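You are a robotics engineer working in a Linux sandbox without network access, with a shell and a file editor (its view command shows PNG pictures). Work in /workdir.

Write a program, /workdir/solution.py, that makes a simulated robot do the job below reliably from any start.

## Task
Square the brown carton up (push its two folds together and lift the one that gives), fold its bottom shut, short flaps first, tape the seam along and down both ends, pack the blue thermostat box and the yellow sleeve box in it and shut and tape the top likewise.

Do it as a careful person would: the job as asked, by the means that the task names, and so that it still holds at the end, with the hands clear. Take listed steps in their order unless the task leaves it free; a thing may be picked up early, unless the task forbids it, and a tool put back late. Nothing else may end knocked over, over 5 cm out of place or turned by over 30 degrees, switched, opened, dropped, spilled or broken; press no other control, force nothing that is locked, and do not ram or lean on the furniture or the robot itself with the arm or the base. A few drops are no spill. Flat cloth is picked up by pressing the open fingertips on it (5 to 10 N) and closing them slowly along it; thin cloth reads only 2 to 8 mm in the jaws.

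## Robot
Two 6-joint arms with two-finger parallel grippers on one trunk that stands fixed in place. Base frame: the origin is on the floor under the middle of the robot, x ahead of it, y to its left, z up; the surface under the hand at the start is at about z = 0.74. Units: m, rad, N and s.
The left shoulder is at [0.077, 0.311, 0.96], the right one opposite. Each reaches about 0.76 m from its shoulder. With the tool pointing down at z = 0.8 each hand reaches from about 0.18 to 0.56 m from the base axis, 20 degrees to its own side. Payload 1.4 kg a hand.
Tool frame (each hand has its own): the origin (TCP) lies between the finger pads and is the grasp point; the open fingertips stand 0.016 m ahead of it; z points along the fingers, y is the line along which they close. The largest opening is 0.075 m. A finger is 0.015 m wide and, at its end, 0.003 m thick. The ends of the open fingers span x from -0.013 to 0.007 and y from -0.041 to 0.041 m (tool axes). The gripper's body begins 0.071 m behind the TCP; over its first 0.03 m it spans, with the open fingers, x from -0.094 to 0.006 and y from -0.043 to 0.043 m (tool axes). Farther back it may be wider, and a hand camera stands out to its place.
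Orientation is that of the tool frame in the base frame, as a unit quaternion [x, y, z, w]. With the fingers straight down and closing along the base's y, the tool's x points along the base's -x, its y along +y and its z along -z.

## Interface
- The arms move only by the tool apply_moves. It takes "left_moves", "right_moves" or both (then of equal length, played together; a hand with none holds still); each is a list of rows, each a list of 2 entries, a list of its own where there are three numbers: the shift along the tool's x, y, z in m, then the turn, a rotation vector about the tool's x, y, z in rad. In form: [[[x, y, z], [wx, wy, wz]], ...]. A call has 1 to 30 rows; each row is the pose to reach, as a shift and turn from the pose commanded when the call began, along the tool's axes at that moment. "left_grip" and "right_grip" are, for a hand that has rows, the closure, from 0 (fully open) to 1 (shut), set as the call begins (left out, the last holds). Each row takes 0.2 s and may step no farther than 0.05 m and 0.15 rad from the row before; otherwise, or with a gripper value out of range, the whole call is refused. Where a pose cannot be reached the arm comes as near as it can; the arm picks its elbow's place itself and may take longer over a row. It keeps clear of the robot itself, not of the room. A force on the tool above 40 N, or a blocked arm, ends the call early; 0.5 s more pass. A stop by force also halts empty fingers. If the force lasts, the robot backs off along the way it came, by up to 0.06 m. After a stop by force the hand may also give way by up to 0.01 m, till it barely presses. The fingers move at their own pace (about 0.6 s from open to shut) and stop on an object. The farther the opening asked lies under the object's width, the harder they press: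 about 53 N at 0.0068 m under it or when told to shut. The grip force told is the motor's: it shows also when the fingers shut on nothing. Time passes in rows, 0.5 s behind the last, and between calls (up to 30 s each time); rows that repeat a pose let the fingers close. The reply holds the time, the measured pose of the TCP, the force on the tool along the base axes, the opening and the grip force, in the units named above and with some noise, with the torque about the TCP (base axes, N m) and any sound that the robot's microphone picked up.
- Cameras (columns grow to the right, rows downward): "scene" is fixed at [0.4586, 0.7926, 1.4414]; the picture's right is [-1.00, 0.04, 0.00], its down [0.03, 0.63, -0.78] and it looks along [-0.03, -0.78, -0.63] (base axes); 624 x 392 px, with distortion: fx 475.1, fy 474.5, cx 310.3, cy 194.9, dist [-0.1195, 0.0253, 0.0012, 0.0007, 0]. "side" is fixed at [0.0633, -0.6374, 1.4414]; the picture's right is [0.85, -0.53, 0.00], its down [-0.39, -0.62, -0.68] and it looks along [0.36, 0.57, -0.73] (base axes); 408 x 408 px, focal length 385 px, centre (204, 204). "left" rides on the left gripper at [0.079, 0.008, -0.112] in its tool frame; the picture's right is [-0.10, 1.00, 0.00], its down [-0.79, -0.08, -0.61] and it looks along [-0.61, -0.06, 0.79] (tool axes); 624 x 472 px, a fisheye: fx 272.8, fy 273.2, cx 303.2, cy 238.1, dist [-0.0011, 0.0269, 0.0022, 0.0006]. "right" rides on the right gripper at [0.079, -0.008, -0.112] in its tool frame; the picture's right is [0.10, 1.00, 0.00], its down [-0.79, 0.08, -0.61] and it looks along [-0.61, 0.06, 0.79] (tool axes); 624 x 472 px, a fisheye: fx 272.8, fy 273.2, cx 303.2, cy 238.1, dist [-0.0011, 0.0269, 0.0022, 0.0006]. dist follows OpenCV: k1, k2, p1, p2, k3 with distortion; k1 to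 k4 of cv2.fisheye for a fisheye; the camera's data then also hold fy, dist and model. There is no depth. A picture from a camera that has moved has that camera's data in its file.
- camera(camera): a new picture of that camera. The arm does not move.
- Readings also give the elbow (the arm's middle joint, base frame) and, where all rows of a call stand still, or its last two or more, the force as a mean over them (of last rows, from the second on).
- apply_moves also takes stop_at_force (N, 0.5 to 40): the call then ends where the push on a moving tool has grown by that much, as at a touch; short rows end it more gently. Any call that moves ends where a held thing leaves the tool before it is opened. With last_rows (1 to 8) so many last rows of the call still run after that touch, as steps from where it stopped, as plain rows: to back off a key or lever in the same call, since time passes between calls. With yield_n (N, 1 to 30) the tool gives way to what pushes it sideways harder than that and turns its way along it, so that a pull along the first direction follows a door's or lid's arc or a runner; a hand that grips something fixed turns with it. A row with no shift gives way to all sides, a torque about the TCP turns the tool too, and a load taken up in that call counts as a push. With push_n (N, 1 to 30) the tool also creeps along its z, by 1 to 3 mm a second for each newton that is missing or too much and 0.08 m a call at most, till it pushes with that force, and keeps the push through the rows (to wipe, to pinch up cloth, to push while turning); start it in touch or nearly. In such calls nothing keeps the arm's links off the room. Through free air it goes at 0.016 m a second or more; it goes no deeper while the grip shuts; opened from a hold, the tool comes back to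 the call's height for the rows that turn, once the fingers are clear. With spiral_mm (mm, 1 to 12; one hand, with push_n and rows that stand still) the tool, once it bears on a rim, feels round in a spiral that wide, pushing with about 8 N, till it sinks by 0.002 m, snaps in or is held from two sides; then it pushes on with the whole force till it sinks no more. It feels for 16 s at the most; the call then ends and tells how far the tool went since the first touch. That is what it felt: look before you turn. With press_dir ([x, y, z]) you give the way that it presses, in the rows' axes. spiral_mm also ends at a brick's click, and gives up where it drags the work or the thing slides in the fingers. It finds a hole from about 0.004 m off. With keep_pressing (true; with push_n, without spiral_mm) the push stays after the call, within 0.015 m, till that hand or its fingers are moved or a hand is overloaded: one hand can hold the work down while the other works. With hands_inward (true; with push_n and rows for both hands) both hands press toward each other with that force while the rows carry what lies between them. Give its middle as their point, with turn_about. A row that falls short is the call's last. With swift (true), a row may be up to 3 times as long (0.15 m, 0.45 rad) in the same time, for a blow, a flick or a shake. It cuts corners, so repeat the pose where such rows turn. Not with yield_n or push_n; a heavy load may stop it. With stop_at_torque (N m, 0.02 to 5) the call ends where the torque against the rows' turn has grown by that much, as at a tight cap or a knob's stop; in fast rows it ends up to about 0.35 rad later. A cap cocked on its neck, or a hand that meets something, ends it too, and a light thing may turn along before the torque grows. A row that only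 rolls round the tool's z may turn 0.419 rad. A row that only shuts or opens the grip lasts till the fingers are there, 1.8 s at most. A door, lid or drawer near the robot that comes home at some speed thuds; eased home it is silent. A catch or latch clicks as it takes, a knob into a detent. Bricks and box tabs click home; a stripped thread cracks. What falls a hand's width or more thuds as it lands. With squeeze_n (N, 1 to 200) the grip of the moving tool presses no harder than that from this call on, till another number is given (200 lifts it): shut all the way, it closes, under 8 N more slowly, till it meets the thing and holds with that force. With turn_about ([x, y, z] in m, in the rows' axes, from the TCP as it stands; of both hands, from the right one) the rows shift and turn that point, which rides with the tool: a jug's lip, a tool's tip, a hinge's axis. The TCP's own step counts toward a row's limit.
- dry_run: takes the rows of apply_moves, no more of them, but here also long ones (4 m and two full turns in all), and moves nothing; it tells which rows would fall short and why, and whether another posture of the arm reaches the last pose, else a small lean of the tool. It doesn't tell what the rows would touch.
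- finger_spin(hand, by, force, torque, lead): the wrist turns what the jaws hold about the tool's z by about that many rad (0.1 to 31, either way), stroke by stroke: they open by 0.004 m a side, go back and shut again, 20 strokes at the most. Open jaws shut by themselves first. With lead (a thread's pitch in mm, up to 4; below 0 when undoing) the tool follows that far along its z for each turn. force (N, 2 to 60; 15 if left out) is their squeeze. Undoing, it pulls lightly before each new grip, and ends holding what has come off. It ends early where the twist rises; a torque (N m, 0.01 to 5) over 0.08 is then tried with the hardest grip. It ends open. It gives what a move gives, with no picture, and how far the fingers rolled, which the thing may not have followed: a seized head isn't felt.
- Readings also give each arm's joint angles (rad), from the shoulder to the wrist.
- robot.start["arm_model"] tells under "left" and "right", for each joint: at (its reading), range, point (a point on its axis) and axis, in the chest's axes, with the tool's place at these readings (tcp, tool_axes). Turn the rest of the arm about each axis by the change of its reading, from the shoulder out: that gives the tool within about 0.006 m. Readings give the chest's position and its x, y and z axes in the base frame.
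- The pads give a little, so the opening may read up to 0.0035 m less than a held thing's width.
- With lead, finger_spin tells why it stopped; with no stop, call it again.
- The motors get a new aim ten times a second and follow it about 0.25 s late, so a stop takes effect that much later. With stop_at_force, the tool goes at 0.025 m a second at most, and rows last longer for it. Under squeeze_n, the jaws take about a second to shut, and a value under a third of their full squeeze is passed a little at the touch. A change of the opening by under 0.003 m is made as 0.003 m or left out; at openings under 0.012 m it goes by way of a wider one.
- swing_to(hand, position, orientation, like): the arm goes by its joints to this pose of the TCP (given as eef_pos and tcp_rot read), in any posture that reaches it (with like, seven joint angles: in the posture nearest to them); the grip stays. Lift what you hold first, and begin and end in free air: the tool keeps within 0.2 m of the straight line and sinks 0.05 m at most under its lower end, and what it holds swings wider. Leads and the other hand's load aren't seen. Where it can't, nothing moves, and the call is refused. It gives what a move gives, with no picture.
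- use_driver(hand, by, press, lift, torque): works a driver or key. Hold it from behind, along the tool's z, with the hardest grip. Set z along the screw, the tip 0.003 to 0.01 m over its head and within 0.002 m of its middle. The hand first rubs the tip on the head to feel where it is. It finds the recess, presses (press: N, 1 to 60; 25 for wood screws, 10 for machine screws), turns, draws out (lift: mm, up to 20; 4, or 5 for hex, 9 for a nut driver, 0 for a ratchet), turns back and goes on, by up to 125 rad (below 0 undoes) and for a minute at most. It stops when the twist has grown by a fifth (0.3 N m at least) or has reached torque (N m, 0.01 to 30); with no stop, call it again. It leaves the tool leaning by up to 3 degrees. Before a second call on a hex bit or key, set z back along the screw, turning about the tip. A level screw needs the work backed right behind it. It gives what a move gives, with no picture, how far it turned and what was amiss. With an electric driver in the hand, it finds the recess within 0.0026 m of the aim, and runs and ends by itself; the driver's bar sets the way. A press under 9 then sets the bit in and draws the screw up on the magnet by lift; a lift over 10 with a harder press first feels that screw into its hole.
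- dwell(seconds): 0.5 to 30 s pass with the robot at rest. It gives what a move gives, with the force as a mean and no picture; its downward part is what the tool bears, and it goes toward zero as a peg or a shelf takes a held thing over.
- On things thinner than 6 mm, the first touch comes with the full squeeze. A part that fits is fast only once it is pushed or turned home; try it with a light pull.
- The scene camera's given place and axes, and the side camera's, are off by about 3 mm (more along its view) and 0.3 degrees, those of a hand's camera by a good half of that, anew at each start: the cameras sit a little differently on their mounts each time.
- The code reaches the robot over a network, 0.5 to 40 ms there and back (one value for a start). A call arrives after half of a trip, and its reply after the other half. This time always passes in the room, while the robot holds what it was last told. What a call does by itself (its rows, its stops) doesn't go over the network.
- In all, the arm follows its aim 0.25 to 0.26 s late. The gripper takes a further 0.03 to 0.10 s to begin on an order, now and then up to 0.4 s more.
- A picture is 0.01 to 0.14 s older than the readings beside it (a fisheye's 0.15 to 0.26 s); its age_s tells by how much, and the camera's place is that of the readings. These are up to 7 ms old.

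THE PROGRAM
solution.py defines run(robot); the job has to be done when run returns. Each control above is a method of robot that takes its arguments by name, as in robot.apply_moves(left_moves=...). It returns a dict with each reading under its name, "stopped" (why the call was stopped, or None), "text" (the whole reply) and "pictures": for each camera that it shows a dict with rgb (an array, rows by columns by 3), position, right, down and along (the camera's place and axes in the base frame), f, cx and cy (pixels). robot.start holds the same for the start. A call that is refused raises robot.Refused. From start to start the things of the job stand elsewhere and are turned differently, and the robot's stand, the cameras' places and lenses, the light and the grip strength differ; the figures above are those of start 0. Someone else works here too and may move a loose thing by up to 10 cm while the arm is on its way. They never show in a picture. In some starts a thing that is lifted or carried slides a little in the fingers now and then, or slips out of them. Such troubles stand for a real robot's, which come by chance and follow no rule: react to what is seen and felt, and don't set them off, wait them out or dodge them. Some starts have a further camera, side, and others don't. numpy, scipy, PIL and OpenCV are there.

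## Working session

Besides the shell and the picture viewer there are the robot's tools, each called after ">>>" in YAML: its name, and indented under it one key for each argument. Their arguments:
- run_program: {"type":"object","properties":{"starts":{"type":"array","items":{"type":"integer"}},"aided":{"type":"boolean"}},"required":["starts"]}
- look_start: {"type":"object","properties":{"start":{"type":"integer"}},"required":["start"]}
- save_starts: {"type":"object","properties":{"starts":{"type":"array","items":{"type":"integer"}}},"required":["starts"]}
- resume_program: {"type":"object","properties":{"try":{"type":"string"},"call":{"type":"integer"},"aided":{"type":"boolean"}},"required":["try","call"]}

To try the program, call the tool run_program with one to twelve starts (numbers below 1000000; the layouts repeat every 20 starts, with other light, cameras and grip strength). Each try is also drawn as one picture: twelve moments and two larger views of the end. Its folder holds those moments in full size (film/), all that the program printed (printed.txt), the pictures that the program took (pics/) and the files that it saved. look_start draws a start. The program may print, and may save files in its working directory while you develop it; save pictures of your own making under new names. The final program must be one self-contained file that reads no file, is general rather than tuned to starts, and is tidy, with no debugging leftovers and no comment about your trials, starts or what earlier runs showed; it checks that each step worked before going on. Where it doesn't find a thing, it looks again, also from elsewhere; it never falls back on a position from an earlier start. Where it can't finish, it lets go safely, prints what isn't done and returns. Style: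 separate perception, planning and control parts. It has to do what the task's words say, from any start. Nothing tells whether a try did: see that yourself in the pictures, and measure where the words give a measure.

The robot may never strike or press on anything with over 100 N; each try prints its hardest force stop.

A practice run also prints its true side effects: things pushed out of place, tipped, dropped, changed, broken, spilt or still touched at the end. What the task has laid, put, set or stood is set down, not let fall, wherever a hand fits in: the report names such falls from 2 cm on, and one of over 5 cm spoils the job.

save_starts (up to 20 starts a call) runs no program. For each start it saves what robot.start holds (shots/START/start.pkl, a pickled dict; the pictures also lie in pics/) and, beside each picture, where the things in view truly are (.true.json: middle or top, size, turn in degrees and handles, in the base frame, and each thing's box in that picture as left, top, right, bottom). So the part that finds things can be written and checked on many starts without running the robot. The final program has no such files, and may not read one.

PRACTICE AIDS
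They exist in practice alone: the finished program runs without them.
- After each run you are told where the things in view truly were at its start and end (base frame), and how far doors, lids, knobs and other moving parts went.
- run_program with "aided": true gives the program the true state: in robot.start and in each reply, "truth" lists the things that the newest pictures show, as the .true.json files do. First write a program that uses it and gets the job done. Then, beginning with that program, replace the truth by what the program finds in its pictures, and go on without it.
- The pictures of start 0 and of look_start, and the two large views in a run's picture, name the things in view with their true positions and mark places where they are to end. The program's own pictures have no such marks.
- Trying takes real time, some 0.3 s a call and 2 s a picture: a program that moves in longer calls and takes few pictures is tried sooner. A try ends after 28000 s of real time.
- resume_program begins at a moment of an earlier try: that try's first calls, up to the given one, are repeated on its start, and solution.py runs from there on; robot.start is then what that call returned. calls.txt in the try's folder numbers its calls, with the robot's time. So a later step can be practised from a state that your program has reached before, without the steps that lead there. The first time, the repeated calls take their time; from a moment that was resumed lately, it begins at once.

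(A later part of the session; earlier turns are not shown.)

>>> run_program:
  starts: [3012,3013,3014,3015,3016,3017,3018,3019,3020,3021,3022,3023]

```text
start 3012: the program ran to its end; ended at 816 s after 407 calls; force stops 0; side effects: none; picture: runs/096_start3012/film.png
truly, at the start (base frame, m): brown carton middle [0.345, -0.226, 0.742], turned -102.0 degrees; blue thermostat box middle [0.278, 0.025, 0.76], turned 143.0 degrees; brown carton inside top [0.301, -0.217, 0.818], turned -102.0 degrees; yellow sleeve box middle [0.502, 0.158, 0.76], turned -85.0 degrees; brown carton left wall middle [0.351, -0.196, 0.748], turned to 2.0 degrees (shut 90.0, open 0.0); brown carton left bottom flap middle [0.268, -0.179, 0.748], turned to 0.0 degrees (shut 90.0, open 0.0); brown carton left top flap middle [0.434, -0.213, 0.748], turned to 0.0 degrees (shut 90.0, open 0.0); brown carton front bottom flap middle [0.258, -0.208, 0.742], turned to 0.0 degrees (shut 90.0, open 0.0); brown carton front top flap middle [0.432, -0.244, 0.742], turned to 0.0 degrees (shut 90.0, open 0.0); brown carton back wall middle [0.315, -0.373, 0.751], turned to 178.0 degrees (shut 90.0, open 0.0); brown carton back bottom flap middle [0.228, -0.355, 0.751], turned to 0.0 degrees (shut 90.0, open 0.0); brown carton back top flap middle [0.402, -0.391, 0.751], turned to 0.0 degrees (shut 90.0, open 0.0); brown carton right wall middle [0.309, -0.402, 0.744], turned to 2.0 degrees (shut 90.0, open 0.0); brown carton right bottom flap middle [0.226, -0.385, 0.744], turned to -0.0 degrees (shut 90.0, open 0.0); brown carton right top flap middle [0.392, -0.419, 0.744], turned to -0.0 degrees (shut 90.0, open 0.0); leaflet middle [0.602, -0.258, 0.873], turned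 -105.0 degrees
truly, at the end (base frame, m): brown carton middle [0.453, -0.061, 0.792], turned -57.0 degrees; red tape gun middle [0.45, -0.586, 0.769], turned -4.0 degrees; brown carton right top flap middle [0.426, -0.161, 0.839], turned to 89.9 degrees (shut 90.0, open 0.0); brown carton back wall middle [0.325, -0.145, 0.792], turned to 90.4 degrees (shut 90.0, open 0.0); brown carton back top flap middle [0.357, -0.125, 0.843], turned to 90.2 degrees (shut 90.0, open 0.0); brown carton right wall middle [0.447, -0.193, 0.792], turned to 89.6 degrees (shut 90.0, open 0.0); leaflet middle [0.602, -0.259, 0.873], turned -106.0 degrees; brown carton back bottom flap middle [0.357, -0.125, 0.742], turned to 90.0 degrees (shut 90.0, open 0.0); brown carton front top flap middle [0.421, -0.082, 0.843], turned to 89.8 degrees (shut 90.0, open 0.0)
truly, parts that move: brown carton left wall turns from 90 (shut) to 0 (open) degrees: 2 at the start, 2 to 130.9 on the way, 89.6 at the end; brown carton left bottom flap turns from 90 (shut) to 0 (open) degrees: 0 at the start, 0 to 100.4 on the way, 89.7 at the end; brown carton left top flap turns from 90 (shut) to 0 (open) degrees: 0 at the start, -0.2 to 98 on the way, 89.9 at the end; brown carton front bottom flap turns from 90 (shut) to 0 (open) degrees: 0 at the start, -1.5 to 90.3 on the way, 90 at the end; brown carton front top flap turns from 90 (shut) to 0 (open) degrees: 0 at the start, -21.3 to 89.8 on the way, 89.8 at the end; brown carton back wall turns from 90 (shut) to 0 (open) degrees: 178 at the start, 49.1 to 178 on the way, 90.4 at the end; brown carton back bottom flap turns from 90 (shut) to 0 (open) degrees: 0 at the start, -35.5 to 90.3 on the way, 90 at the end; brown carton back top flap turns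 from 90 (shut) to 0 (open) degrees: 0 at the start, -0.1 to 90.3 on the way, 90.2 at the end

start 3013: the program ran to its end; ended at 799 s after 415 calls; force stops 0; side effects: none; picture: runs/096_start3013/film.png
truly, at the start (base frame, m): brown carton middle [0.288, -0.223, 0.742], turned -65.0 degrees; blue thermostat box middle [0.458, -0.011, 0.76], turned -38.0 degrees; brown carton inside top [0.248, -0.242, 0.818], turned -65.0 degrees; yellow sleeve box middle [0.304, 0.138, 0.76], turned -156.0 degrees; brown carton left wall middle [0.275, -0.195, 0.748], turned to 2.0 degrees (shut 90.0, open 0.0); brown carton front bottom flap middle [0.208, -0.261, 0.742], turned to 0.0 degrees (shut 90.0, open 0.0); brown carton left bottom flap middle [0.199, -0.232, 0.748], turned to 0.0 degrees (shut 90.0, open 0.0); brown carton back wall middle [0.353, -0.358, 0.751], turned to 178.0 degrees (shut 90.0, open 0.0); brown carton back bottom flap middle [0.273, -0.396, 0.751], turned to 0.0 degrees (shut 90.0, open 0.0); brown carton front top flap middle [0.369, -0.184, 0.742], turned to 0.0 degrees (shut 90.0, open 0.0); brown carton left top flap middle [0.352, -0.159, 0.748], turned to 0.0 degrees (shut 90.0, open 0.0); brown carton back top flap middle [0.433, -0.32, 0.751], turned to 0.0 degrees (shut 90.0, open 0.0); leaflet middle [0.685, -0.221, 0.873], turned -91.0 degrees; red tape gun middle [0.463, -0.631, 0.769], turned 15.0 degrees
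truly, at the end (base frame, m): brown carton middle [0.451, -0.054, 0.792], turned -54.0 degrees; red tape gun middle [0.462, -0.63, 0.769], turned 15.0 degrees; brown carton right top flap middle [0.43, -0.155, 0.839], turned to 89.9 degrees (shut 90.0, open 0.0); brown carton back wall middle [0.328, -0.146, 0.792], turned to 90.4 degrees (shut 90.0, open 0.0); brown carton back top flap middle [0.359, -0.123, 0.843], turned to 90.2 degrees (shut 90.0, open 0.0); brown carton right wall middle [0.453, -0.186, 0.792], turned to 89.6 degrees (shut 90.0, open 0.0); brown carton back bottom flap middle [0.359, -0.123, 0.742], turned to 90.0 degrees (shut 90.0, open 0.0)
truly, parts that move: brown carton left wall turns from 90 (shut) to 0 (open) degrees: 2 at the start, 2 to 132.8 on the way, 89.6 at the end; brown carton front bottom flap turns from 90 (shut) to 0 (open) degrees: 0 at the start, -1.3 to 90.3 on the way, 90 at the end; brown carton left bottom flap turns from 90 (shut) to 0 (open) degrees: 0 at the start, 0 to 104.5 on the way, 89.7 at the end; brown carton back wall turns from 90 (shut) to 0 (open) degrees: 178 at the start, 47.1 to 178 on the way, 90.4 at the end; brown carton back bottom flap turns from 90 (shut) to 0 (open) degrees: 0 at the start, -22.3 to 90.3 on the way, 90 at the end; brown carton front top flap turns from 90 (shut) to 0 (open) degrees: 0 at the start, -23.3 to 90 on the way, 90 at the end; brown carton left top flap turns from 90 (shut) to 0 (open) degrees: 0 at the start, -1.4 to 98.1 on the way, 89.9 at the end; brown carton back top flap turns from 90 (shut) to 0 (open) degrees: 0 at the start, -0.7 to 90.3 on the way, 90.2 at the end

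start 3014: the program ran to its end; ended at 797 s after 404 calls; force stops 0; side effects: none; picture: runs/096_start3014/film.png
truly, at the start (base frame, m): brown carton middle [0.445, -0.255, 0.742], turned -90.0 degrees; blue thermostat box middle [0.468, -0.081, 0.76], turned -20.0 degrees; brown carton inside top [0.4, -0.255, 0.818], turned -90.0 degrees; yellow sleeve box middle [0.517, 0.081, 0.76], turned -88.0 degrees; brown carton left bottom flap middle [0.36, -0.225, 0.748], turned to 0.0 degrees (shut 90.0, open 0.0); brown carton front bottom flap middle [0.356, -0.255, 0.742], turned to 0.0 degrees (shut 90.0, open 0.0); brown carton left wall middle [0.445, -0.225, 0.748], turned to 2.0 degrees (shut 90.0, open 0.0); brown carton back bottom flap middle [0.356, -0.405, 0.751], turned to 0.0 degrees (shut 90.0, open 0.0); brown carton back wall middle [0.445, -0.405, 0.751], turned to 178.0 degrees (shut 90.0, open 0.0); brown carton left top flap middle [0.53, -0.225, 0.748], turned to 0.0 degrees (shut 90.0, open 0.0); brown carton front top flap middle [0.534, -0.255, 0.742], turned to 0.0 degrees (shut 90.0, open 0.0); brown carton back top flap middle [0.534, -0.405, 0.751], turned to 0.0 degrees (shut 90.0, open 0.0)
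truly, at the end (base frame, m): brown carton middle [0.454, -0.063, 0.792], turned -56.0 degrees; brown carton right top flap middle [0.428, -0.163, 0.839], turned to 90.0 degrees (shut 90.0, open 0.0); brown carton back wall middle [0.326, -0.149, 0.792], turned to 90.4 degrees (shut 90.0, open 0.0); brown carton back top flap middle [0.358, -0.128, 0.843], turned to 90.3 degrees (shut 90.0, open 0.0); brown carton right wall middle [0.449, -0.195, 0.792], turned to 89.6 degrees (shut 90.0, open 0.0); red tape gun middle [0.479, -0.686, 0.769], turned 5.0 degrees; brown carton back bottom flap middle [0.358, -0.128, 0.742], turned to 90.0 degrees (shut 90.0, open 0.0); brown carton front top flap middle [0.422, -0.084, 0.843], turned to 90.3 degrees (shut 90.0, open 0.0)
truly, parts that move: brown carton left bottom flap turns from 90 (shut) to 0 (open) degrees: 0 at the start, 0 to 106.4 on the way, 89.7 at the end; brown carton front bottom flap turns from 90 (shut) to 0 (open) degrees: 0 at the start, -1.5 to 90.3 on the way, 90 at the end; brown carton left wall turns from 90 (shut) to 0 (open) degrees: 2 at the start, 2 to 132.7 on the way, 89.6 at the end; brown carton back bottom flap turns from 90 (shut) to 0 (open) degrees: 0 at the start, -24 to 90.3 on the way, 90 at the end; brown carton back wall turns from 90 (shut) to 0 (open) degrees: 178 at the start, 47.3 to 178 on the way, 90.4 at the end; brown carton left top flap turns from 90 (shut) to 0 (open) degrees: 0 at the start, -0.5 to 98.2 on the way, 90 at the end; brown carton front top flap turns from 90 (shut) to 0 (open) degrees: 0 at the start, -17.9 to 90.3 on the way, 90.3 at the end; brown carton back top flap turns from 90 (shut) to 0 (open) degrees: 0 at the start, -0.2 to 90.3 on the way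, 90.3 at the end

start 3015: the program ran to its end; ended at 806 s after 410 calls; force stops 0; side effects: none; picture: runs/096_start3015/film.png
truly, at the start (base frame, m): brown carton middle [0.47, -0.241, 0.742], turned -89.0 degrees; blue thermostat box middle [0.514, -0.06, 0.76], turned 163.0 degrees; brown carton inside top [0.425, -0.242, 0.818], turned -89.0 degrees; yellow sleeve box middle [0.422, 0.086, 0.76], turned -17.0 degrees; brown carton front bottom flap middle [0.381, -0.242, 0.742], turned to 0.0 degrees (shut 90.0, open 0.0); brown carton left bottom flap middle [0.384, -0.212, 0.748], turned to 0.0 degrees (shut 90.0, open 0.0); brown carton back bottom flap middle [0.383, -0.392, 0.751], turned to 0.0 degrees (shut 90.0, open 0.0); brown carton left wall middle [0.469, -0.211, 0.748], turned to 2.0 degrees (shut 90.0, open 0.0); brown carton back wall middle [0.472, -0.391, 0.751], turned to 178.0 degrees (shut 90.0, open 0.0); brown carton right wall middle [0.473, -0.421, 0.744], turned to 2.0 degrees (shut 90.0, open 0.0); brown carton left top flap middle [0.554, -0.209, 0.748], turned to 0.0 degrees (shut 90.0, open 0.0); brown carton front top flap middle [0.559, -0.239, 0.742], turned to 0.0 degrees (shut 90.0, open 0.0); brown carton back top flap middle [0.561, -0.389, 0.751], turned to 0.0 degrees (shut 90.0, open 0.0); brown carton right top flap middle [0.558, -0.42, 0.744], turned to -0.0 degrees (shut 90.0, open 0.0); red tape gun middle [0.46, -0.589, 0.769], turned -2.0 degrees; leaflet middle [0.72, -0.27, 0.873], turned -94.0 degrees
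truly, at the end (base frame, m): brown carton middle [0.451, -0.056, 0.792], turned -54.0 degrees; red tape gun middle [0.458, -0.589, 0.769], turned -2.0 degrees; brown carton right top flap middle [0.429, -0.157, 0.839], turned to 90.0 degrees (shut 90.0, open 0.0); brown carton back wall middle [0.327, -0.147, 0.792], turned to 90.5 degrees (shut 90.0, open 0.0); brown carton back top flap middle [0.358, -0.125, 0.843], turned to 90.3 degrees (shut 90.0, open 0.0); brown carton right wall middle [0.452, -0.188, 0.792], turned to 89.5 degrees (shut 90.0, open 0.0); brown carton back bottom flap middle [0.358, -0.125, 0.742], turned to 90.0 degrees (shut 90.0, open 0.0); brown carton front top flap middle [0.42, -0.078, 0.843], turned to 90.3 degrees (shut 90.0, open 0.0)
truly, parts that move: brown carton front bottom flap turns from 90 (shut) to 0 (open) degrees: 0 at the start, -1.5 to 90.3 on the way, 90 at the end; brown carton left bottom flap turns from 90 (shut) to 0 (open) degrees: 0 at the start, 0 to 105.7 on the way, 89.7 at the end; brown carton back bottom flap turns from 90 (shut) to 0 (open) degrees: 0 at the start, -23.5 to 90.3 on the way, 90 at the end; brown carton left wall turns from 90 (shut) to 0 (open) degrees: 2 at the start, 2 to 132.3 on the way, 89.5 at the end; brown carton back wall turns from 90 (shut) to 0 (open) degrees: 178 at the start, 47.7 to 178 on the way, 90.5 at the end; brown carton right wall turns from 90 (shut) to 0 (open) degrees: 2 at the start, 2 to 132.3 on the way, 89.5 at the end; brown carton left top flap turns from 90 (shut) to 0 (open) degrees: 0 at the start, -1.4 to 98.2 on the way, 90 at the end; brown carton front top flap turns from 90 (shut) to 0 (open) degrees: 0 at the start, -21.8 to 90.3 on the way, 90.3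 at the end

start 3016: the program ran to its end; ended at 790 s after 410 calls; force stops 0; side effects: none; picture: runs/096_start3016/film.png
truly, at the start (base frame, m): brown carton middle [0.423, -0.257, 0.742], turned -121.0 degrees; blue thermostat box middle [0.394, -0.022, 0.76], turned 124.0 degrees; brown carton inside top [0.385, -0.233, 0.818], turned -121.0 degrees; yellow sleeve box middle [0.606, 0.042, 0.76], turned -168.0 degrees; brown carton front bottom flap middle [0.347, -0.21, 0.742], turned to 0.0 degrees (shut 90.0, open 0.0); brown carton left bottom flap middle [0.366, -0.187, 0.748], turned to 0.0 degrees (shut 90.0, open 0.0); brown carton back bottom flap middle [0.27, -0.339, 0.751], turned to 0.0 degrees (shut 90.0, open 0.0); brown carton left wall middle [0.439, -0.231, 0.748], turned to 2.0 degrees (shut 90.0, open 0.0); brown carton right bottom flap middle [0.257, -0.366, 0.744], turned to -0.0 degrees (shut 90.0, open 0.0); brown carton back wall middle [0.346, -0.385, 0.751], turned to 178.0 degrees (shut 90.0, open 0.0); brown carton right wall middle [0.33, -0.411, 0.744], turned to 2.0 degrees (shut 90.0, open 0.0); brown carton left top flap middle [0.512, -0.275, 0.748], turned to 0.0 degrees (shut 90.0, open 0.0); brown carton front top flap middle [0.499, -0.303, 0.742], turned to 0.0 degrees (shut 90.0, open 0.0); brown carton back top flap middle [0.421, -0.431, 0.751], turned to 0.0 degrees (shut 90.0, open 0.0); brown carton right top flap middle [0.402, -0.455, 0.744], turned to -0.0 degrees (shut 90.0, open 0.0)
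truly, at the end (base frame, m): brown carton middle [0.465, -0.063, 0.792], turned -60.0 degrees; red tape gun middle [0.463, -0.692, 0.769], turned -4.0 degrees; brown carton right top flap middle [0.433, -0.161, 0.839], turned to 90.0 degrees (shut 90.0, open 0.0); brown carton right wall middle [0.452, -0.194, 0.792], turned to 89.6 degrees (shut 90.0, open 0.0); brown carton back wall middle [0.332, -0.141, 0.792], turned to 90.4 degrees (shut 90.0, open 0.0); brown carton back top flap middle [0.365, -0.122, 0.843], turned to 90.3 degrees (shut 90.0, open 0.0); brown carton back bottom flap middle [0.365, -0.122, 0.742], turned to 90.0 degrees (shut 90.0, open 0.0)
truly, parts that move: brown carton front bottom flap turns from 90 (shut) to 0 (open) degrees: 0 at the start, -1.4 to 90.3 on the way, 90 at the end; brown carton left bottom flap turns from 90 (shut) to 0 (open) degrees: 0 at the start, 0 to 104.9 on the way, 89.7 at the end; brown carton back bottom flap turns from 90 (shut) to 0 (open) degrees: 0 at the start, -23.3 to 90.3 on the way, 90 at the end; brown carton left wall turns from 90 (shut) to 0 (open) degrees: 2 at the start, 2 to 132 on the way, 89.6 at the end; brown carton right bottom flap turns from 90 (shut) to 0 (open) degrees: -0 at the start, -1.7 to 100 on the way, 89.7 at the end; brown carton back wall turns from 90 (shut) to 0 (open) degrees: 178 at the start, 48 to 178 on the way, 90.4 at the end; brown carton right wall turns from 90 (shut) to 0 (open) degrees: 2 at the start, 2 to 132 on the way, 89.6 at the end; brown carton left top flap turns from 90 (shut) to 0 (open) degrees: 0 at the start, -1.4 to 98.1 on the way, 90 at the end

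start 3017: the program ran to its end; ended at 965 s after 506 calls; force stops 1, the hardest at 44 N; side effects: none; picture: runs/096_start3017/film.png
truly, at the start (base frame, m): brown carton middle [0.445, -0.255, 0.742], turned -90.0 degrees; blue thermostat box middle [0.609, -0.119, 0.76], turned -86.0 degrees; brown carton inside top [0.4, -0.255, 0.818], turned -90.0 degrees; yellow sleeve box middle [0.482, 0.125, 0.76], turned -111.0 degrees; brown carton left bottom flap middle [0.36, -0.225, 0.748], turned to 0.0 degrees (shut 90.0, open 0.0); brown carton front bottom flap middle [0.356, -0.255, 0.742], turned to 0.0 degrees (shut 90.0, open 0.0); brown carton left wall middle [0.445, -0.225, 0.748], turned to 2.0 degrees (shut 90.0, open 0.0); brown carton back bottom flap middle [0.356, -0.405, 0.751], turned to 0.0 degrees (shut 90.0, open 0.0); brown carton back wall middle [0.445, -0.405, 0.751], turned to 178.0 degrees (shut 90.0, open 0.0); brown carton left top flap middle [0.53, -0.225, 0.748], turned to 0.0 degrees (shut 90.0, open 0.0); brown carton front top flap middle [0.534, -0.255, 0.742], turned to 0.0 degrees (shut 90.0, open 0.0); brown carton back top flap middle [0.534, -0.405, 0.751], turned to 0.0 degrees (shut 90.0, open 0.0)
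truly, at the end (base frame, m): brown carton middle [0.449, -0.055, 0.792], turned -55.0 degrees; brown carton right top flap middle [0.425, -0.156, 0.839], turned to 90.0 degrees (shut 90.0, open 0.0); brown carton back wall middle [0.323, -0.143, 0.792], turned to 90.4 degrees (shut 90.0, open 0.0); brown carton back top flap middle [0.355, -0.121, 0.843], turned to 90.3 degrees (shut 90.0, open 0.0); brown carton right wall middle [0.447, -0.187, 0.792], turned to 89.6 degrees (shut 90.0, open 0.0); red tape gun middle [0.483, -0.693, 0.769], turned 10.0 degrees; brown carton back bottom flap middle [0.355, -0.121, 0.742], turned to 90.0 degrees (shut 90.0, open 0.0); brown carton front top flap middle [0.418, -0.077, 0.843], turned to 90.3 degrees (shut 90.0, open 0.0)
truly, parts that move: brown carton left bottom flap turns from 90 (shut) to 0 (open) degrees: 0 at the start, 0 to 102.5 on the way, 89.7 at the end; brown carton front bottom flap turns from 90 (shut) to 0 (open) degrees: 0 at the start, 0 to 90.3 on the way, 90 at the end; brown carton left wall turns from 90 (shut) to 0 (open) degrees: 2 at the start, 2 to 133.5 on the way, 89.6 at the end; brown carton back bottom flap turns from 90 (shut) to 0 (open) degrees: 0 at the start, -23.5 to 90.3 on the way, 90 at the end; brown carton back wall turns from 90 (shut) to 0 (open) degrees: 178 at the start, 46.5 to 178 on the way, 90.4 at the end; brown carton left top flap turns from 90 (shut) to 0 (open) degrees: 0 at the start, -1.2 to 98 on the way, 90 at the end; brown carton front top flap turns from 90 (shut) to 0 (open) degrees: 0 at the start, -17.6 to 90.3 on the way, 90.3 at the end; brown carton back top flap turns from 90 (shut) to 0 (open) degrees: 0 at the start, -0.4 to 90.3 on the way,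 90.3 at the end

start 3018: the program ran to its end; ended at 758 s after 378 calls; force stops 0; side effects: none; picture: runs/096_start3018/film.png
truly, at the start (base frame, m): brown carton middle [0.295, -0.155, 0.742], turned -90.0 degrees; blue thermostat box middle [0.447, 0.05, 0.76], turned -2.0 degrees; brown carton inside top [0.25, -0.155, 0.818], turned -90.0 degrees; yellow sleeve box middle [0.309, 0.179, 0.76], turned -102.0 degrees; brown carton front top flap middle [0.384, -0.155, 0.742], turned to 0.0 degrees (shut 90.0, open 0.0); brown carton left top flap middle [0.38, -0.125, 0.748], turned to 0.0 degrees (shut 90.0, open 0.0); brown carton left wall middle [0.295, -0.125, 0.748], turned to 2.0 degrees (shut 90.0, open 0.0); brown carton back top flap middle [0.384, -0.305, 0.751], turned to 0.0 degrees (shut 90.0, open 0.0); brown carton back wall middle [0.295, -0.305, 0.751], turned to 178.0 degrees (shut 90.0, open 0.0); brown carton right top flap middle [0.38, -0.335, 0.744], turned to -0.0 degrees (shut 90.0, open 0.0); brown carton right wall middle [0.295, -0.335, 0.744], turned to 2.0 degrees (shut 90.0, open 0.0); brown carton left bottom flap middle [0.21, -0.125, 0.748], turned to 0.0 degrees (shut 90.0, open 0.0); brown carton front bottom flap middle [0.206, -0.155, 0.742], turned to 0.0 degrees (shut 90.0, open 0.0); brown carton back bottom flap middle [0.206, -0.305, 0.751], turned to 0.0 degrees (shut 90.0, open 0.0); brown carton right bottom flap middle [0.21, -0.335, 0.744], turned to -0.0 degrees (shut 90.0, open 0.0); leaflet middle [0.669, -0.25, 0.873], turned -90.0 degrees
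truly, at the end (base frame, m): brown carton middle [0.451, -0.062, 0.792], turned -55.0 degrees; red tape gun middle [0.335, -0.594, 0.769], turned 9.0 degrees; brown carton right top flap middle [0.428, -0.163, 0.839], turned to 89.7 degrees (shut 90.0, open 0.0); brown carton back wall middle [0.326, -0.152, 0.792], turned to 90.4 degrees (shut 90.0, open 0.0); brown carton back top flap middle [0.357, -0.13, 0.843], turned to 90.0 degrees (shut 90.0, open 0.0); brown carton right wall middle [0.45, -0.194, 0.792], turned to 89.6 degrees (shut 90.0, open 0.0); brown carton back bottom flap middle [0.357, -0.13, 0.742], turned to 90.0 degrees (shut 90.0, open 0.0); brown carton front top flap middle [0.419, -0.085, 0.843], turned to 89.9 degrees (shut 90.0, open 0.0)
truly, parts that move: brown carton front top flap turns from 90 (shut) to 0 (open) degrees: 0 at the start, -17.3 to 89.9 on the way, 89.9 at the end; brown carton left top flap turns from 90 (shut) to 0 (open) degrees: 0 at the start, 0 to 97.9 on the way, 89.7 at the end; brown carton left wall turns from 90 (shut) to 0 (open) degrees: 2 at the start, 2 to 131 on the way, 89.6 at the end; brown carton back top flap turns from 90 (shut) to 0 (open) degrees: 0 at the start, -0.2 to 90 on the way, 90 at the end; brown carton back wall turns from 90 (shut) to 0 (open) degrees: 178 at the start, 49 to 178 on the way, 90.4 at the end; brown carton right top flap turns from 90 (shut) to 0 (open) degrees: -0 at the start, -0 to 94.5 on the way, 89.7 at the end; brown carton right wall turns from 90 (shut) to 0 (open) degrees: 2 at the start, 2 to 131 on the way, 89.6 at the end; brown carton left bottom flap turns from 90 (shut) to 0 (open) degrees: 0 at the start, 0 to 101 on the way, 89.7 at the end

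start 3019: the program ran to its end; ended at 833 s after 431 calls; force stops 1, the hardest at 40 N; side effects: none; picture: runs/096_start3019/film.png
truly, at the start (base frame, m): brown carton middle [0.4, -0.152, 0.742], turned -87.0 degrees; blue thermostat box middle [0.406, 0.105, 0.76], turned -89.0 degrees; brown carton inside top [0.356, -0.154, 0.818], turned -87.0 degrees; yellow sleeve box middle [0.52, 0.207, 0.76], turned -124.0 degrees; brown carton front bottom flap middle [0.312, -0.157, 0.742], turned to 0.0 degrees (shut 90.0, open 0.0); brown carton left bottom flap middle [0.314, -0.127, 0.748], turned to 0.0 degrees (shut 90.0, open 0.0); brown carton left wall middle [0.399, -0.122, 0.748], turned to 2.0 degrees (shut 90.0, open 0.0); brown carton back bottom flap middle [0.32, -0.306, 0.751], turned to 0.0 degrees (shut 90.0, open 0.0); brown carton back wall middle [0.408, -0.302, 0.751], turned to 178.0 degrees (shut 90.0, open 0.0); brown carton front top flap middle [0.489, -0.147, 0.742], turned to 0.0 degrees (shut 90.0, open 0.0); brown carton left top flap middle [0.484, -0.118, 0.748], turned to 0.0 degrees (shut 90.0, open 0.0); brown carton back top flap middle [0.497, -0.297, 0.751], turned to 0.0 degrees (shut 90.0, open 0.0); red tape gun middle [0.515, -0.572, 0.769], turned 17.0 degrees; leaflet middle [0.773, -0.123, 0.873], turned -98.0 degrees
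truly, at the end (base frame, m): brown carton middle [0.447, -0.062, 0.792], turned -54.0 degrees; red tape gun middle [0.512, -0.575, 0.769], turned 17.0 degrees; brown carton right top flap middle [0.425, -0.163, 0.839], turned to 90.0 degrees (shut 90.0, open 0.0); brown carton back wall middle [0.323, -0.153, 0.792], turned to 90.4 degrees (shut 90.0, open 0.0); brown carton back top flap middle [0.354, -0.131, 0.843], turned to 90.3 degrees (shut 90.0, open 0.0); brown carton right wall middle [0.447, -0.194, 0.792], turned to 89.6 degrees (shut 90.0, open 0.0); brown carton back bottom flap middle [0.354, -0.131, 0.742], turned to 90.0 degrees (shut 90.0, open 0.0); brown carton front top flap middle [0.416, -0.085, 0.843], turned to 90.3 degrees (shut 90.0, open 0.0)
truly, parts that move: brown carton front bottom flap turns from 90 (shut) to 0 (open) degrees: 0 at the start, -1.2 to 90.3 on the way, 90 at the end; brown carton left bottom flap turns from 90 (shut) to 0 (open) degrees: 0 at the start, 0 to 106.8 on the way, 89.7 at the end; brown carton left wall turns from 90 (shut) to 0 (open) degrees: 2 at the start, 2 to 133.9 on the way, 89.6 at the end; brown carton back bottom flap turns from 90 (shut) to 0 (open) degrees: 0 at the start, -23.6 to 90.3 on the way, 90 at the end; brown carton back wall turns from 90 (shut) to 0 (open) degrees: 178 at the start, 46.1 to 178 on the way, 90.4 at the end; brown carton front top flap turns from 90 (shut) to 0 (open) degrees: 0 at the start, -18.2 to 90.3 on the way, 90.3 at the end; brown carton left top flap turns from 90 (shut) to 0 (open) degrees: 0 at the start, -1.4 to 98.5 on the way, 90 at the end; brown carton back top flap turns from 90 (shut) to 0 (open) degrees: 0 at the start, -0.2 to 90.3 on the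 way, 90.3 at the end

start 3020: the program ran to its end; ended at 799 s after 390 calls; force stops 0; side effects: none; picture: runs/096_start3020/film.png
truly, at the start (base frame, m): brown carton middle [0.388, -0.127, 0.742], turned -91.0 degrees; blue thermostat box middle [0.464, 0.097, 0.76], turned -64.0 degrees; brown carton inside top [0.344, -0.127, 0.818], turned -91.0 degrees; yellow sleeve box middle [0.576, 0.274, 0.76], turned 14.0 degrees; brown carton front bottom flap middle [0.3, -0.126, 0.742], turned to 0.0 degrees (shut 90.0, open 0.0); brown carton back wall middle [0.387, -0.277, 0.751], turned to 178.0 degrees (shut 90.0, open 0.0); brown carton left wall middle [0.389, -0.097, 0.748], turned to 2.0 degrees (shut 90.0, open 0.0); brown carton left bottom flap middle [0.304, -0.096, 0.748], turned to 0.0 degrees (shut 90.0, open 0.0); brown carton back bottom flap middle [0.298, -0.276, 0.751], turned to 0.0 degrees (shut 90.0, open 0.0); brown carton front top flap middle [0.477, -0.128, 0.742], turned to 0.0 degrees (shut 90.0, open 0.0); brown carton left top flap middle [0.474, -0.098, 0.748], turned to 0.0 degrees (shut 90.0, open 0.0); brown carton back top flap middle [0.476, -0.278, 0.751], turned to 0.0 degrees (shut 90.0, open 0.0); leaflet middle [0.754, -0.216, 0.873], turned -107.0 degrees
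truly, at the end (base frame, m): brown carton middle [0.449, -0.058, 0.792], turned -53.0 degrees; red tape gun middle [0.497, -0.587, 0.769], turned 22.0 degrees; brown carton right top flap middle [0.429, -0.159, 0.839], turned to 90.0 degrees (shut 90.0, open 0.0); brown carton back wall middle [0.327, -0.151, 0.792], turned to 90.4 degrees (shut 90.0, open 0.0); brown carton back top flap middle [0.358, -0.128, 0.843], turned to 90.3 degrees (shut 90.0, open 0.0); brown carton right wall middle [0.452, -0.19, 0.792], turned to 89.6 degrees (shut 90.0, open 0.0); brown carton back bottom flap middle [0.358, -0.128, 0.742], turned to 90.0 degrees (shut 90.0, open 0.0); brown carton front top flap middle [0.419, -0.081, 0.843], turned to 90.3 degrees (shut 90.0, open 0.0)
truly, parts that move: brown carton front bottom flap turns from 90 (shut) to 0 (open) degrees: 0 at the start, 0 to 90.3 on the way, 90 at the end; brown carton back wall turns from 90 (shut) to 0 (open) degrees: 178 at the start, 48.6 to 178 on the way, 90.4 at the end; brown carton left wall turns from 90 (shut) to 0 (open) degrees: 2 at the start, 2 to 131.4 on the way, 89.6 at the end; brown carton left bottom flap turns from 90 (shut) to 0 (open) degrees: 0 at the start, 0 to 102.3 on the way, 89.7 at the end; brown carton back bottom flap turns from 90 (shut) to 0 (open) degrees: 0 at the start, -23.8 to 90.3 on the way, 90 at the end; brown carton front top flap turns from 90 (shut) to 0 (open) degrees: 0 at the start, -19.8 to 90.3 on the way, 90.3 at the end; brown carton left top flap turns from 90 (shut) to 0 (open) degrees: 0 at the start, -1.4 to 97.9 on the way, 90 at the end; brown carton back top flap turns from 90 (shut) to 0 (open) degrees: 0 at the start, 0 to 90.3 on the way, 90.3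 at the end

start 3021: the program ran to its end; ended at 790 s after 404 calls; force stops 0; side effects: none; picture: runs/096_start3021/film.png
truly, at the start (base frame, m): brown carton middle [0.388, -0.181, 0.742], turned -112.0 degrees; blue thermostat box middle [0.28, 0.009, 0.76], turned 9.0 degrees; brown carton inside top [0.347, -0.165, 0.818], turned -112.0 degrees; yellow sleeve box middle [0.542, 0.053, 0.76], turned -23.0 degrees; brown carton front bottom flap middle [0.306, -0.148, 0.742], turned to 0.0 degrees (shut 90.0, open 0.0); brown carton left bottom flap middle [0.32, -0.122, 0.748], turned to 0.0 degrees (shut 90.0, open 0.0); brown carton left wall middle [0.399, -0.153, 0.748], turned to 2.0 degrees (shut 90.0, open 0.0); brown carton back wall middle [0.333, -0.32, 0.751], turned to 178.0 degrees (shut 90.0, open 0.0); brown carton back bottom flap middle [0.25, -0.288, 0.751], turned to 0.0 degrees (shut 90.0, open 0.0); brown carton left top flap middle [0.478, -0.184, 0.748], turned to 0.0 degrees (shut 90.0, open 0.0); brown carton front top flap middle [0.471, -0.214, 0.742], turned to 0.0 degrees (shut 90.0, open 0.0); brown carton right bottom flap middle [0.243, -0.317, 0.744], turned to -0.0 degrees (shut 90.0, open 0.0); brown carton right wall middle [0.322, -0.349, 0.744], turned to 2.0 degrees (shut 90.0, open 0.0); brown carton back top flap middle [0.415, -0.353, 0.751], turned to 0.0 degrees (shut 90.0, open 0.0); leaflet middle [0.713, -0.307, 0.873], turned -95.0 degrees
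truly, at the end (base frame, m): brown carton middle [0.452, -0.061, 0.792], turned -57.0 degrees; red tape gun middle [0.435, -0.621, 0.769], turned -1.0 degrees; brown carton right top flap middle [0.425, -0.16, 0.839], turned to 89.9 degrees (shut 90.0, open 0.0); brown carton right wall middle [0.446, -0.192, 0.792], turned to 89.6 degrees (shut 90.0, open 0.0); brown carton back wall middle [0.323, -0.145, 0.792], turned to 90.4 degrees (shut 90.0, open 0.0); brown carton back top flap middle [0.355, -0.124, 0.843], turned to 90.2 degrees (shut 90.0, open 0.0); brown carton back bottom flap middle [0.355, -0.124, 0.742], turned to 90.0 degrees (shut 90.0, open 0.0); brown carton front top flap middle [0.42, -0.081, 0.843], turned to 89.9 degrees (shut 90.0, open 0.0)
truly, parts that move: brown carton front bottom flap turns from 90 (shut) to 0 (open) degrees: 0 at the start, -0.5 to 90.3 on the way, 90 at the end; brown carton left bottom flap turns from 90 (shut) to 0 (open) degrees: 0 at the start, 0 to 100.9 on the way, 89.7 at the end; brown carton left wall turns from 90 (shut) to 0 (open) degrees: 2 at the start, 2 to 132 on the way, 89.6 at the end; brown carton back wall turns from 90 (shut) to 0 (open) degrees: 178 at the start, 48 to 178 on the way, 90.4 at the end; brown carton back bottom flap turns from 90 (shut) to 0 (open) degrees: 0 at the start, -24.2 to 90.3 on the way, 90 at the end; brown carton left top flap turns from 90 (shut) to 0 (open) degrees: 0 at the start, -1.3 to 97.9 on the way, 89.9 at the end; brown carton front top flap turns from 90 (shut) to 0 (open) degrees: 0 at the start, -20 to 89.9 on the way, 89.9 at the end; brown carton right bottom flap turns from 90 (shut) to 0 (open) degrees: -0 at the start, -1.3 to 97.2 on the way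, 89.7 at the end

start 3022: the program ran to its end; ended at 794 s after 402 calls; force stops 0; side effects: none; picture: runs/096_start3022/film.png
truly, at the start (base frame, m): brown carton middle [0.476, -0.274, 0.742], turned -94.0 degrees; blue thermostat box middle [0.399, -0.067, 0.76], turned 34.0 degrees; brown carton inside top [0.432, -0.271, 0.818], turned -94.0 degrees; yellow sleeve box middle [0.58, 0.017, 0.76], turned 80.0 degrees; brown carton front bottom flap middle [0.387, -0.268, 0.742], turned to 0.0 degrees (shut 90.0, open 0.0); brown carton left bottom flap middle [0.393, -0.239, 0.748], turned to 0.0 degrees (shut 90.0, open 0.0); brown carton back bottom flap middle [0.378, -0.418, 0.751], turned to 0.0 degrees (shut 90.0, open 0.0); brown carton right bottom flap middle [0.38, -0.448, 0.744], turned to -0.0 degrees (shut 90.0, open 0.0); brown carton left wall middle [0.478, -0.244, 0.748], turned to 2.0 degrees (shut 90.0, open 0.0); brown carton back wall middle [0.466, -0.424, 0.751], turned to 178.0 degrees (shut 90.0, open 0.0); brown carton right wall middle [0.465, -0.454, 0.744], turned to 2.0 degrees (shut 90.0, open 0.0); brown carton left top flap middle [0.563, -0.249, 0.748], turned to 0.0 degrees (shut 90.0, open 0.0); brown carton front top flap middle [0.565, -0.28, 0.742], turned to 0.0 degrees (shut 90.0, open 0.0); brown carton back top flap middle [0.555, -0.429, 0.751], turned to 0.0 degrees (shut 90.0, open 0.0); brown carton right top flap middle [0.549, -0.459, 0.744], turned to -0.0 degrees (shut 90.0, open 0.0)
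truly, at the end (base frame, m): brown carton middle [0.45, -0.079, 0.792], turned -57.0 degrees; brown carton right top flap middle [0.423, -0.179, 0.839], turned to 89.9 degrees (shut 90.0, open 0.0); brown carton back top flap middle [0.354, -0.144, 0.843], turned to 90.2 degrees (shut 90.0, open 0.0); brown carton back wall middle [0.322, -0.165, 0.792], turned to 90.5 degrees (shut 90.0, open 0.0); brown carton right wall middle [0.445, -0.211, 0.792], turned to 89.5 degrees (shut 90.0, open 0.0); red tape gun middle [0.489, -0.684, 0.769], turned 14.0 degrees; brown carton back bottom flap middle [0.354, -0.144, 0.742], turned to 90.0 degrees (shut 90.0, open 0.0); brown carton front top flap middle [0.418, -0.1, 0.843], turned to 90.2 degrees (shut 90.0, open 0.0); brown carton left top flap middle [0.348, -0.065, 0.839], turned to 89.9 degrees (shut 90.0, open 0.0)
truly, parts that move: brown carton front bottom flap turns from 90 (shut) to 0 (open) degrees: 0 at the start, -1.5 to 90.3 on the way, 90 at the end; brown carton left bottom flap turns from 90 (shut) to 0 (open) degrees: 0 at the start, 0 to 104 on the way, 89.7 at the end; brown carton back bottom flap turns from 90 (shut) to 0 (open) degrees: 0 at the start, -24 to 90.3 on the way, 90 at the end; brown carton right bottom flap turns from 90 (shut) to 0 (open) degrees: -0 at the start, -1.5 to 99 on the way, 89.7 at the end; brown carton left wall turns from 90 (shut) to 0 (open) degrees: 2 at the start, 2 to 132.1 on the way, 89.5 at the end; brown carton back wall turns from 90 (shut) to 0 (open) degrees: 178 at the start, 47.9 to 178 on the way, 90.5 at the end; brown carton right wall turns from 90 (shut) to 0 (open) degrees: 2 at the start, 2 to 132.1 on the way, 89.5 at the end; brown carton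 left top flap turns from 90 (shut) to 0 (open) degrees: 0 at the start, -1.4 to 98.2 on the way, 89.9 at the end

start 3023: the program ran to its end; ended at 873 s after 474 calls; force stops 0; side effects: none; picture: runs/096_start3023/film.png
truly, at the start (base frame, m): brown carton middle [0.402, -0.27, 0.742], turned -87.0 degrees; blue thermostat box middle [0.558, -0.058, 0.76], turned -14.0 degrees; brown carton inside top [0.358, -0.273, 0.818], turned -87.0 degrees; yellow sleeve box middle [0.393, -0.032, 0.76], turned 112.0 degrees; brown carton back bottom flap middle [0.322, -0.425, 0.751], turned to 0.0 degrees (shut 90.0, open 0.0); brown carton front bottom flap middle [0.314, -0.275, 0.742], turned to 0.0 degrees (shut 90.0, open 0.0); brown carton left bottom flap middle [0.316, -0.245, 0.748], turned to 0.0 degrees (shut 90.0, open 0.0); brown carton back wall middle [0.411, -0.42, 0.751], turned to 178.0 degrees (shut 90.0, open 0.0); brown carton left wall middle [0.401, -0.24, 0.748], turned to 2.0 degrees (shut 90.0, open 0.0); brown carton back top flap middle [0.5, -0.415, 0.751], turned to 0.0 degrees (shut 90.0, open 0.0); brown carton front top flap middle [0.491, -0.265, 0.742], turned to 0.0 degrees (shut 90.0, open 0.0); brown carton left top flap middle [0.486, -0.235, 0.748], turned to 0.0 degrees (shut 90.0, open 0.0)
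truly, at the end (base frame, m): brown carton middle [0.449, -0.057, 0.792], turned -55.0 degrees; brown carton right top flap middle [0.425, -0.157, 0.839], turned to 89.9 degrees (shut 90.0, open 0.0); brown carton back wall middle [0.323, -0.146, 0.792], turned to 90.4 degrees (shut 90.0, open 0.0); brown carton back top flap middle [0.355, -0.124, 0.843], turned to 90.2 degrees (shut 90.0, open 0.0); brown carton right wall middle [0.447, -0.189, 0.792], turned to 89.6 degrees (shut 90.0, open 0.0); red tape gun middle [0.499, -0.713, 0.769], turned -1.0 degrees; brown carton back bottom flap middle [0.355, -0.124, 0.742], turned to 90.0 degrees (shut 90.0, open 0.0); brown carton front top flap middle [0.417, -0.079, 0.843], turned to 90.0 degrees (shut 90.0, open 0.0)
truly, parts that move: brown carton back bottom flap turns from 90 (shut) to 0 (open) degrees: 0 at the start, -23.9 to 90.1 on the way, 90 at the end; brown carton front bottom flap turns from 90 (shut) to 0 (open) degrees: 0 at the start, -1.5 to 90.1 on the way, 90 at the end; brown carton left bottom flap turns from 90 (shut) to 0 (open) degrees: 0 at the start, 0 to 98.8 on the way, 89.7 at the end; brown carton back wall turns from 90 (shut) to 0 (open) degrees: 178 at the start, 49.4 to 178 on the way, 90.4 at the end; brown carton left wall turns from 90 (shut) to 0 (open) degrees: 2 at the start, 2 to 130.6 on the way, 89.6 at the end; brown carton back top flap turns from 90 (shut) to 0 (open) degrees: 0 at the start, 0 to 90.3 on the way, 90.2 at the end; brown carton front top flap turns from 90 (shut) to 0 (open) degrees: 0 at the start, -23.2 to 90 on the way, 90 at the end; brown carton left top flap turns from 90 (shut) to 0 (open) degrees: 0 at the start, -1.5 to 97.7 on the way, 89.9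 at the end
```

```bash
cd /workdir; wc -c runs/096*/printed.txt; cat dev/tp; dev/tp runs/096_start301[2-7]; cp v/a.png v/b1.png; dev/tp runs/096_start301[89] runs/096_start302*; cp v/a.png v/b2.png; dev/ins runs/096*; cp v/a.png v/b3.png; dev/ends runs/096*; cp v/a.png v/b4.png
```

```text
0 runs/096_start3012/printed.txt
0 runs/096_start3013/printed.txt
0 runs/096_start3014/printed.txt
0 runs/096_start3015/printed.txt
0 runs/096_start3016/printed.txt
0 runs/096_start3017/printed.txt
0 runs/096_start3018/printed.txt
0 runs/096_start3019/printed.txt
0 runs/096_start3020/printed.txt
0 runs/096_start3021/printed.txt
0 runs/096_start3022/printed.txt
0 runs/096_start3023/printed.txt
0 total
#!/usr/bin/env python3
# tp RUNDIR... -> v/a.png : the pictures of the tape checks, one row per try
import sys, glob, os, cv2, numpy as np
rows = []
def crop(f, w=230, h=190, scene=False):
    im = cv2.imread(f); b, g, r = np.log(np.moveaxis(cv2.GaussianBlur(im, (0, 0), 1).astype(float), -1, 0) + 4)
    warm = r - b; warm -= np.median(warm); green = g - (r + b) / 2; green -= np.median(green)
    m = ((warm > .27) & (np.abs(green - .045) < .14)).astype(np.uint8)
    if scene: m[:60] = 0; m[:, :150] = 0; m[:, 480:] = 0
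    m = cv2.morphologyEx(m, cv2.MORPH_OPEN, np.ones((9, 9)))
    n, lab, st, cen = cv2.connectedComponentsWithStats(m)
    if n < 2: return cv2.resize(im, (w, h))
    k = 1 + np.argmax(st[1:, 4] / (1 + (np.linalg.norm(cen[1:] - [im.shape[1] / 2, im.shape[0] * .38], axis=1) / 90) ** 2)); x, y, W, H = st[k, :4]
    s = max(W / w, H / h) * 1.15
    return cv2.warpAffine(im, np.array([[1 / s, 0, w / 2 - (x + W / 2) / s], [0, 1 / s, h / 2 - (y + H / 2) / s]]), (w, h), flags=cv2.INTER_CUBIC)
for d in sys.argv[1:]:
    d = d if os.path.isdir(d) else '/workdir/runs/' + d
    P = sorted((int(os.path.basename(f).split('_')[0]), os.path.basename(f).split('_')[1][:-4], f) for f in glob.glob(d + '/pics/*.png'))
    hits = [(a, b, c) for a, b, c in zip(P, P[1:], P[2:]) if (a[1], b[1], c[1]) == ('left', 'right', 'scene') and 1 < b[0] - a[0] < 6 and c[0] == b[0] + 1 and a[0] > 120]
    print(d, [h[0][0] for h in hits])
    groups = []
    for h in hits:
        if not groups or h[0][0] - groups[-1][0][0] > 14: groups.append(h)
    if len(groups) > 2: k = int(np.argmax(np.diff([g[0][0] for g in groups]))); groups = [groups[k], groups[-1]]
    ims = [crop(p[2], scene=p[1] == 'scene') for h in groups for p in h]
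    ims += [np.zeros((190, 230, 3), np.uint8)] * (6 - len(ims))
    row = np.hstack(ims); cv2.putText(row, d.split('start')[-1], (3, 16), 0, .55, (0, 0, 255), 2); rows.append(row)
cv2.imwrite('/workdir/v/a.png', np.vstack(rows))
runs/096_start3012 [259, 416]
runs/096_start3013 [269, 422]
runs/096_start3014 [259, 412]
runs/096_start3015 [258, 412, 418]
runs/096_start3016 [263, 269, 422]
runs/096_start3017 [362, 514]
runs/096_start3018 [248, 401]
runs/096_start3019 [282, 441]
runs/096_start3020 [256, 410]
runs/096_start3021 [260, 413]
runs/096_start3022 [266, 419, 425]
runs/096_start3023 [123, 131, 331, 483]
runs/096_start3012 [308, 324]
runs/096_start3013 [315, 331]
runs/096_start3014 [305, 321]
runs/096_start3015 [304, 320]
runs/096_start3016 [315, 331]
runs/096_start3017 [408, 424]
runs/096_start3018 [294, 310]
runs/096_start3019 [328, 347]
runs/096_start3020 [302, 318]
runs/096_start3021 [306, 322]
runs/096_start3022 [312, 328]
runs/096_start3023 [377, 393]
```

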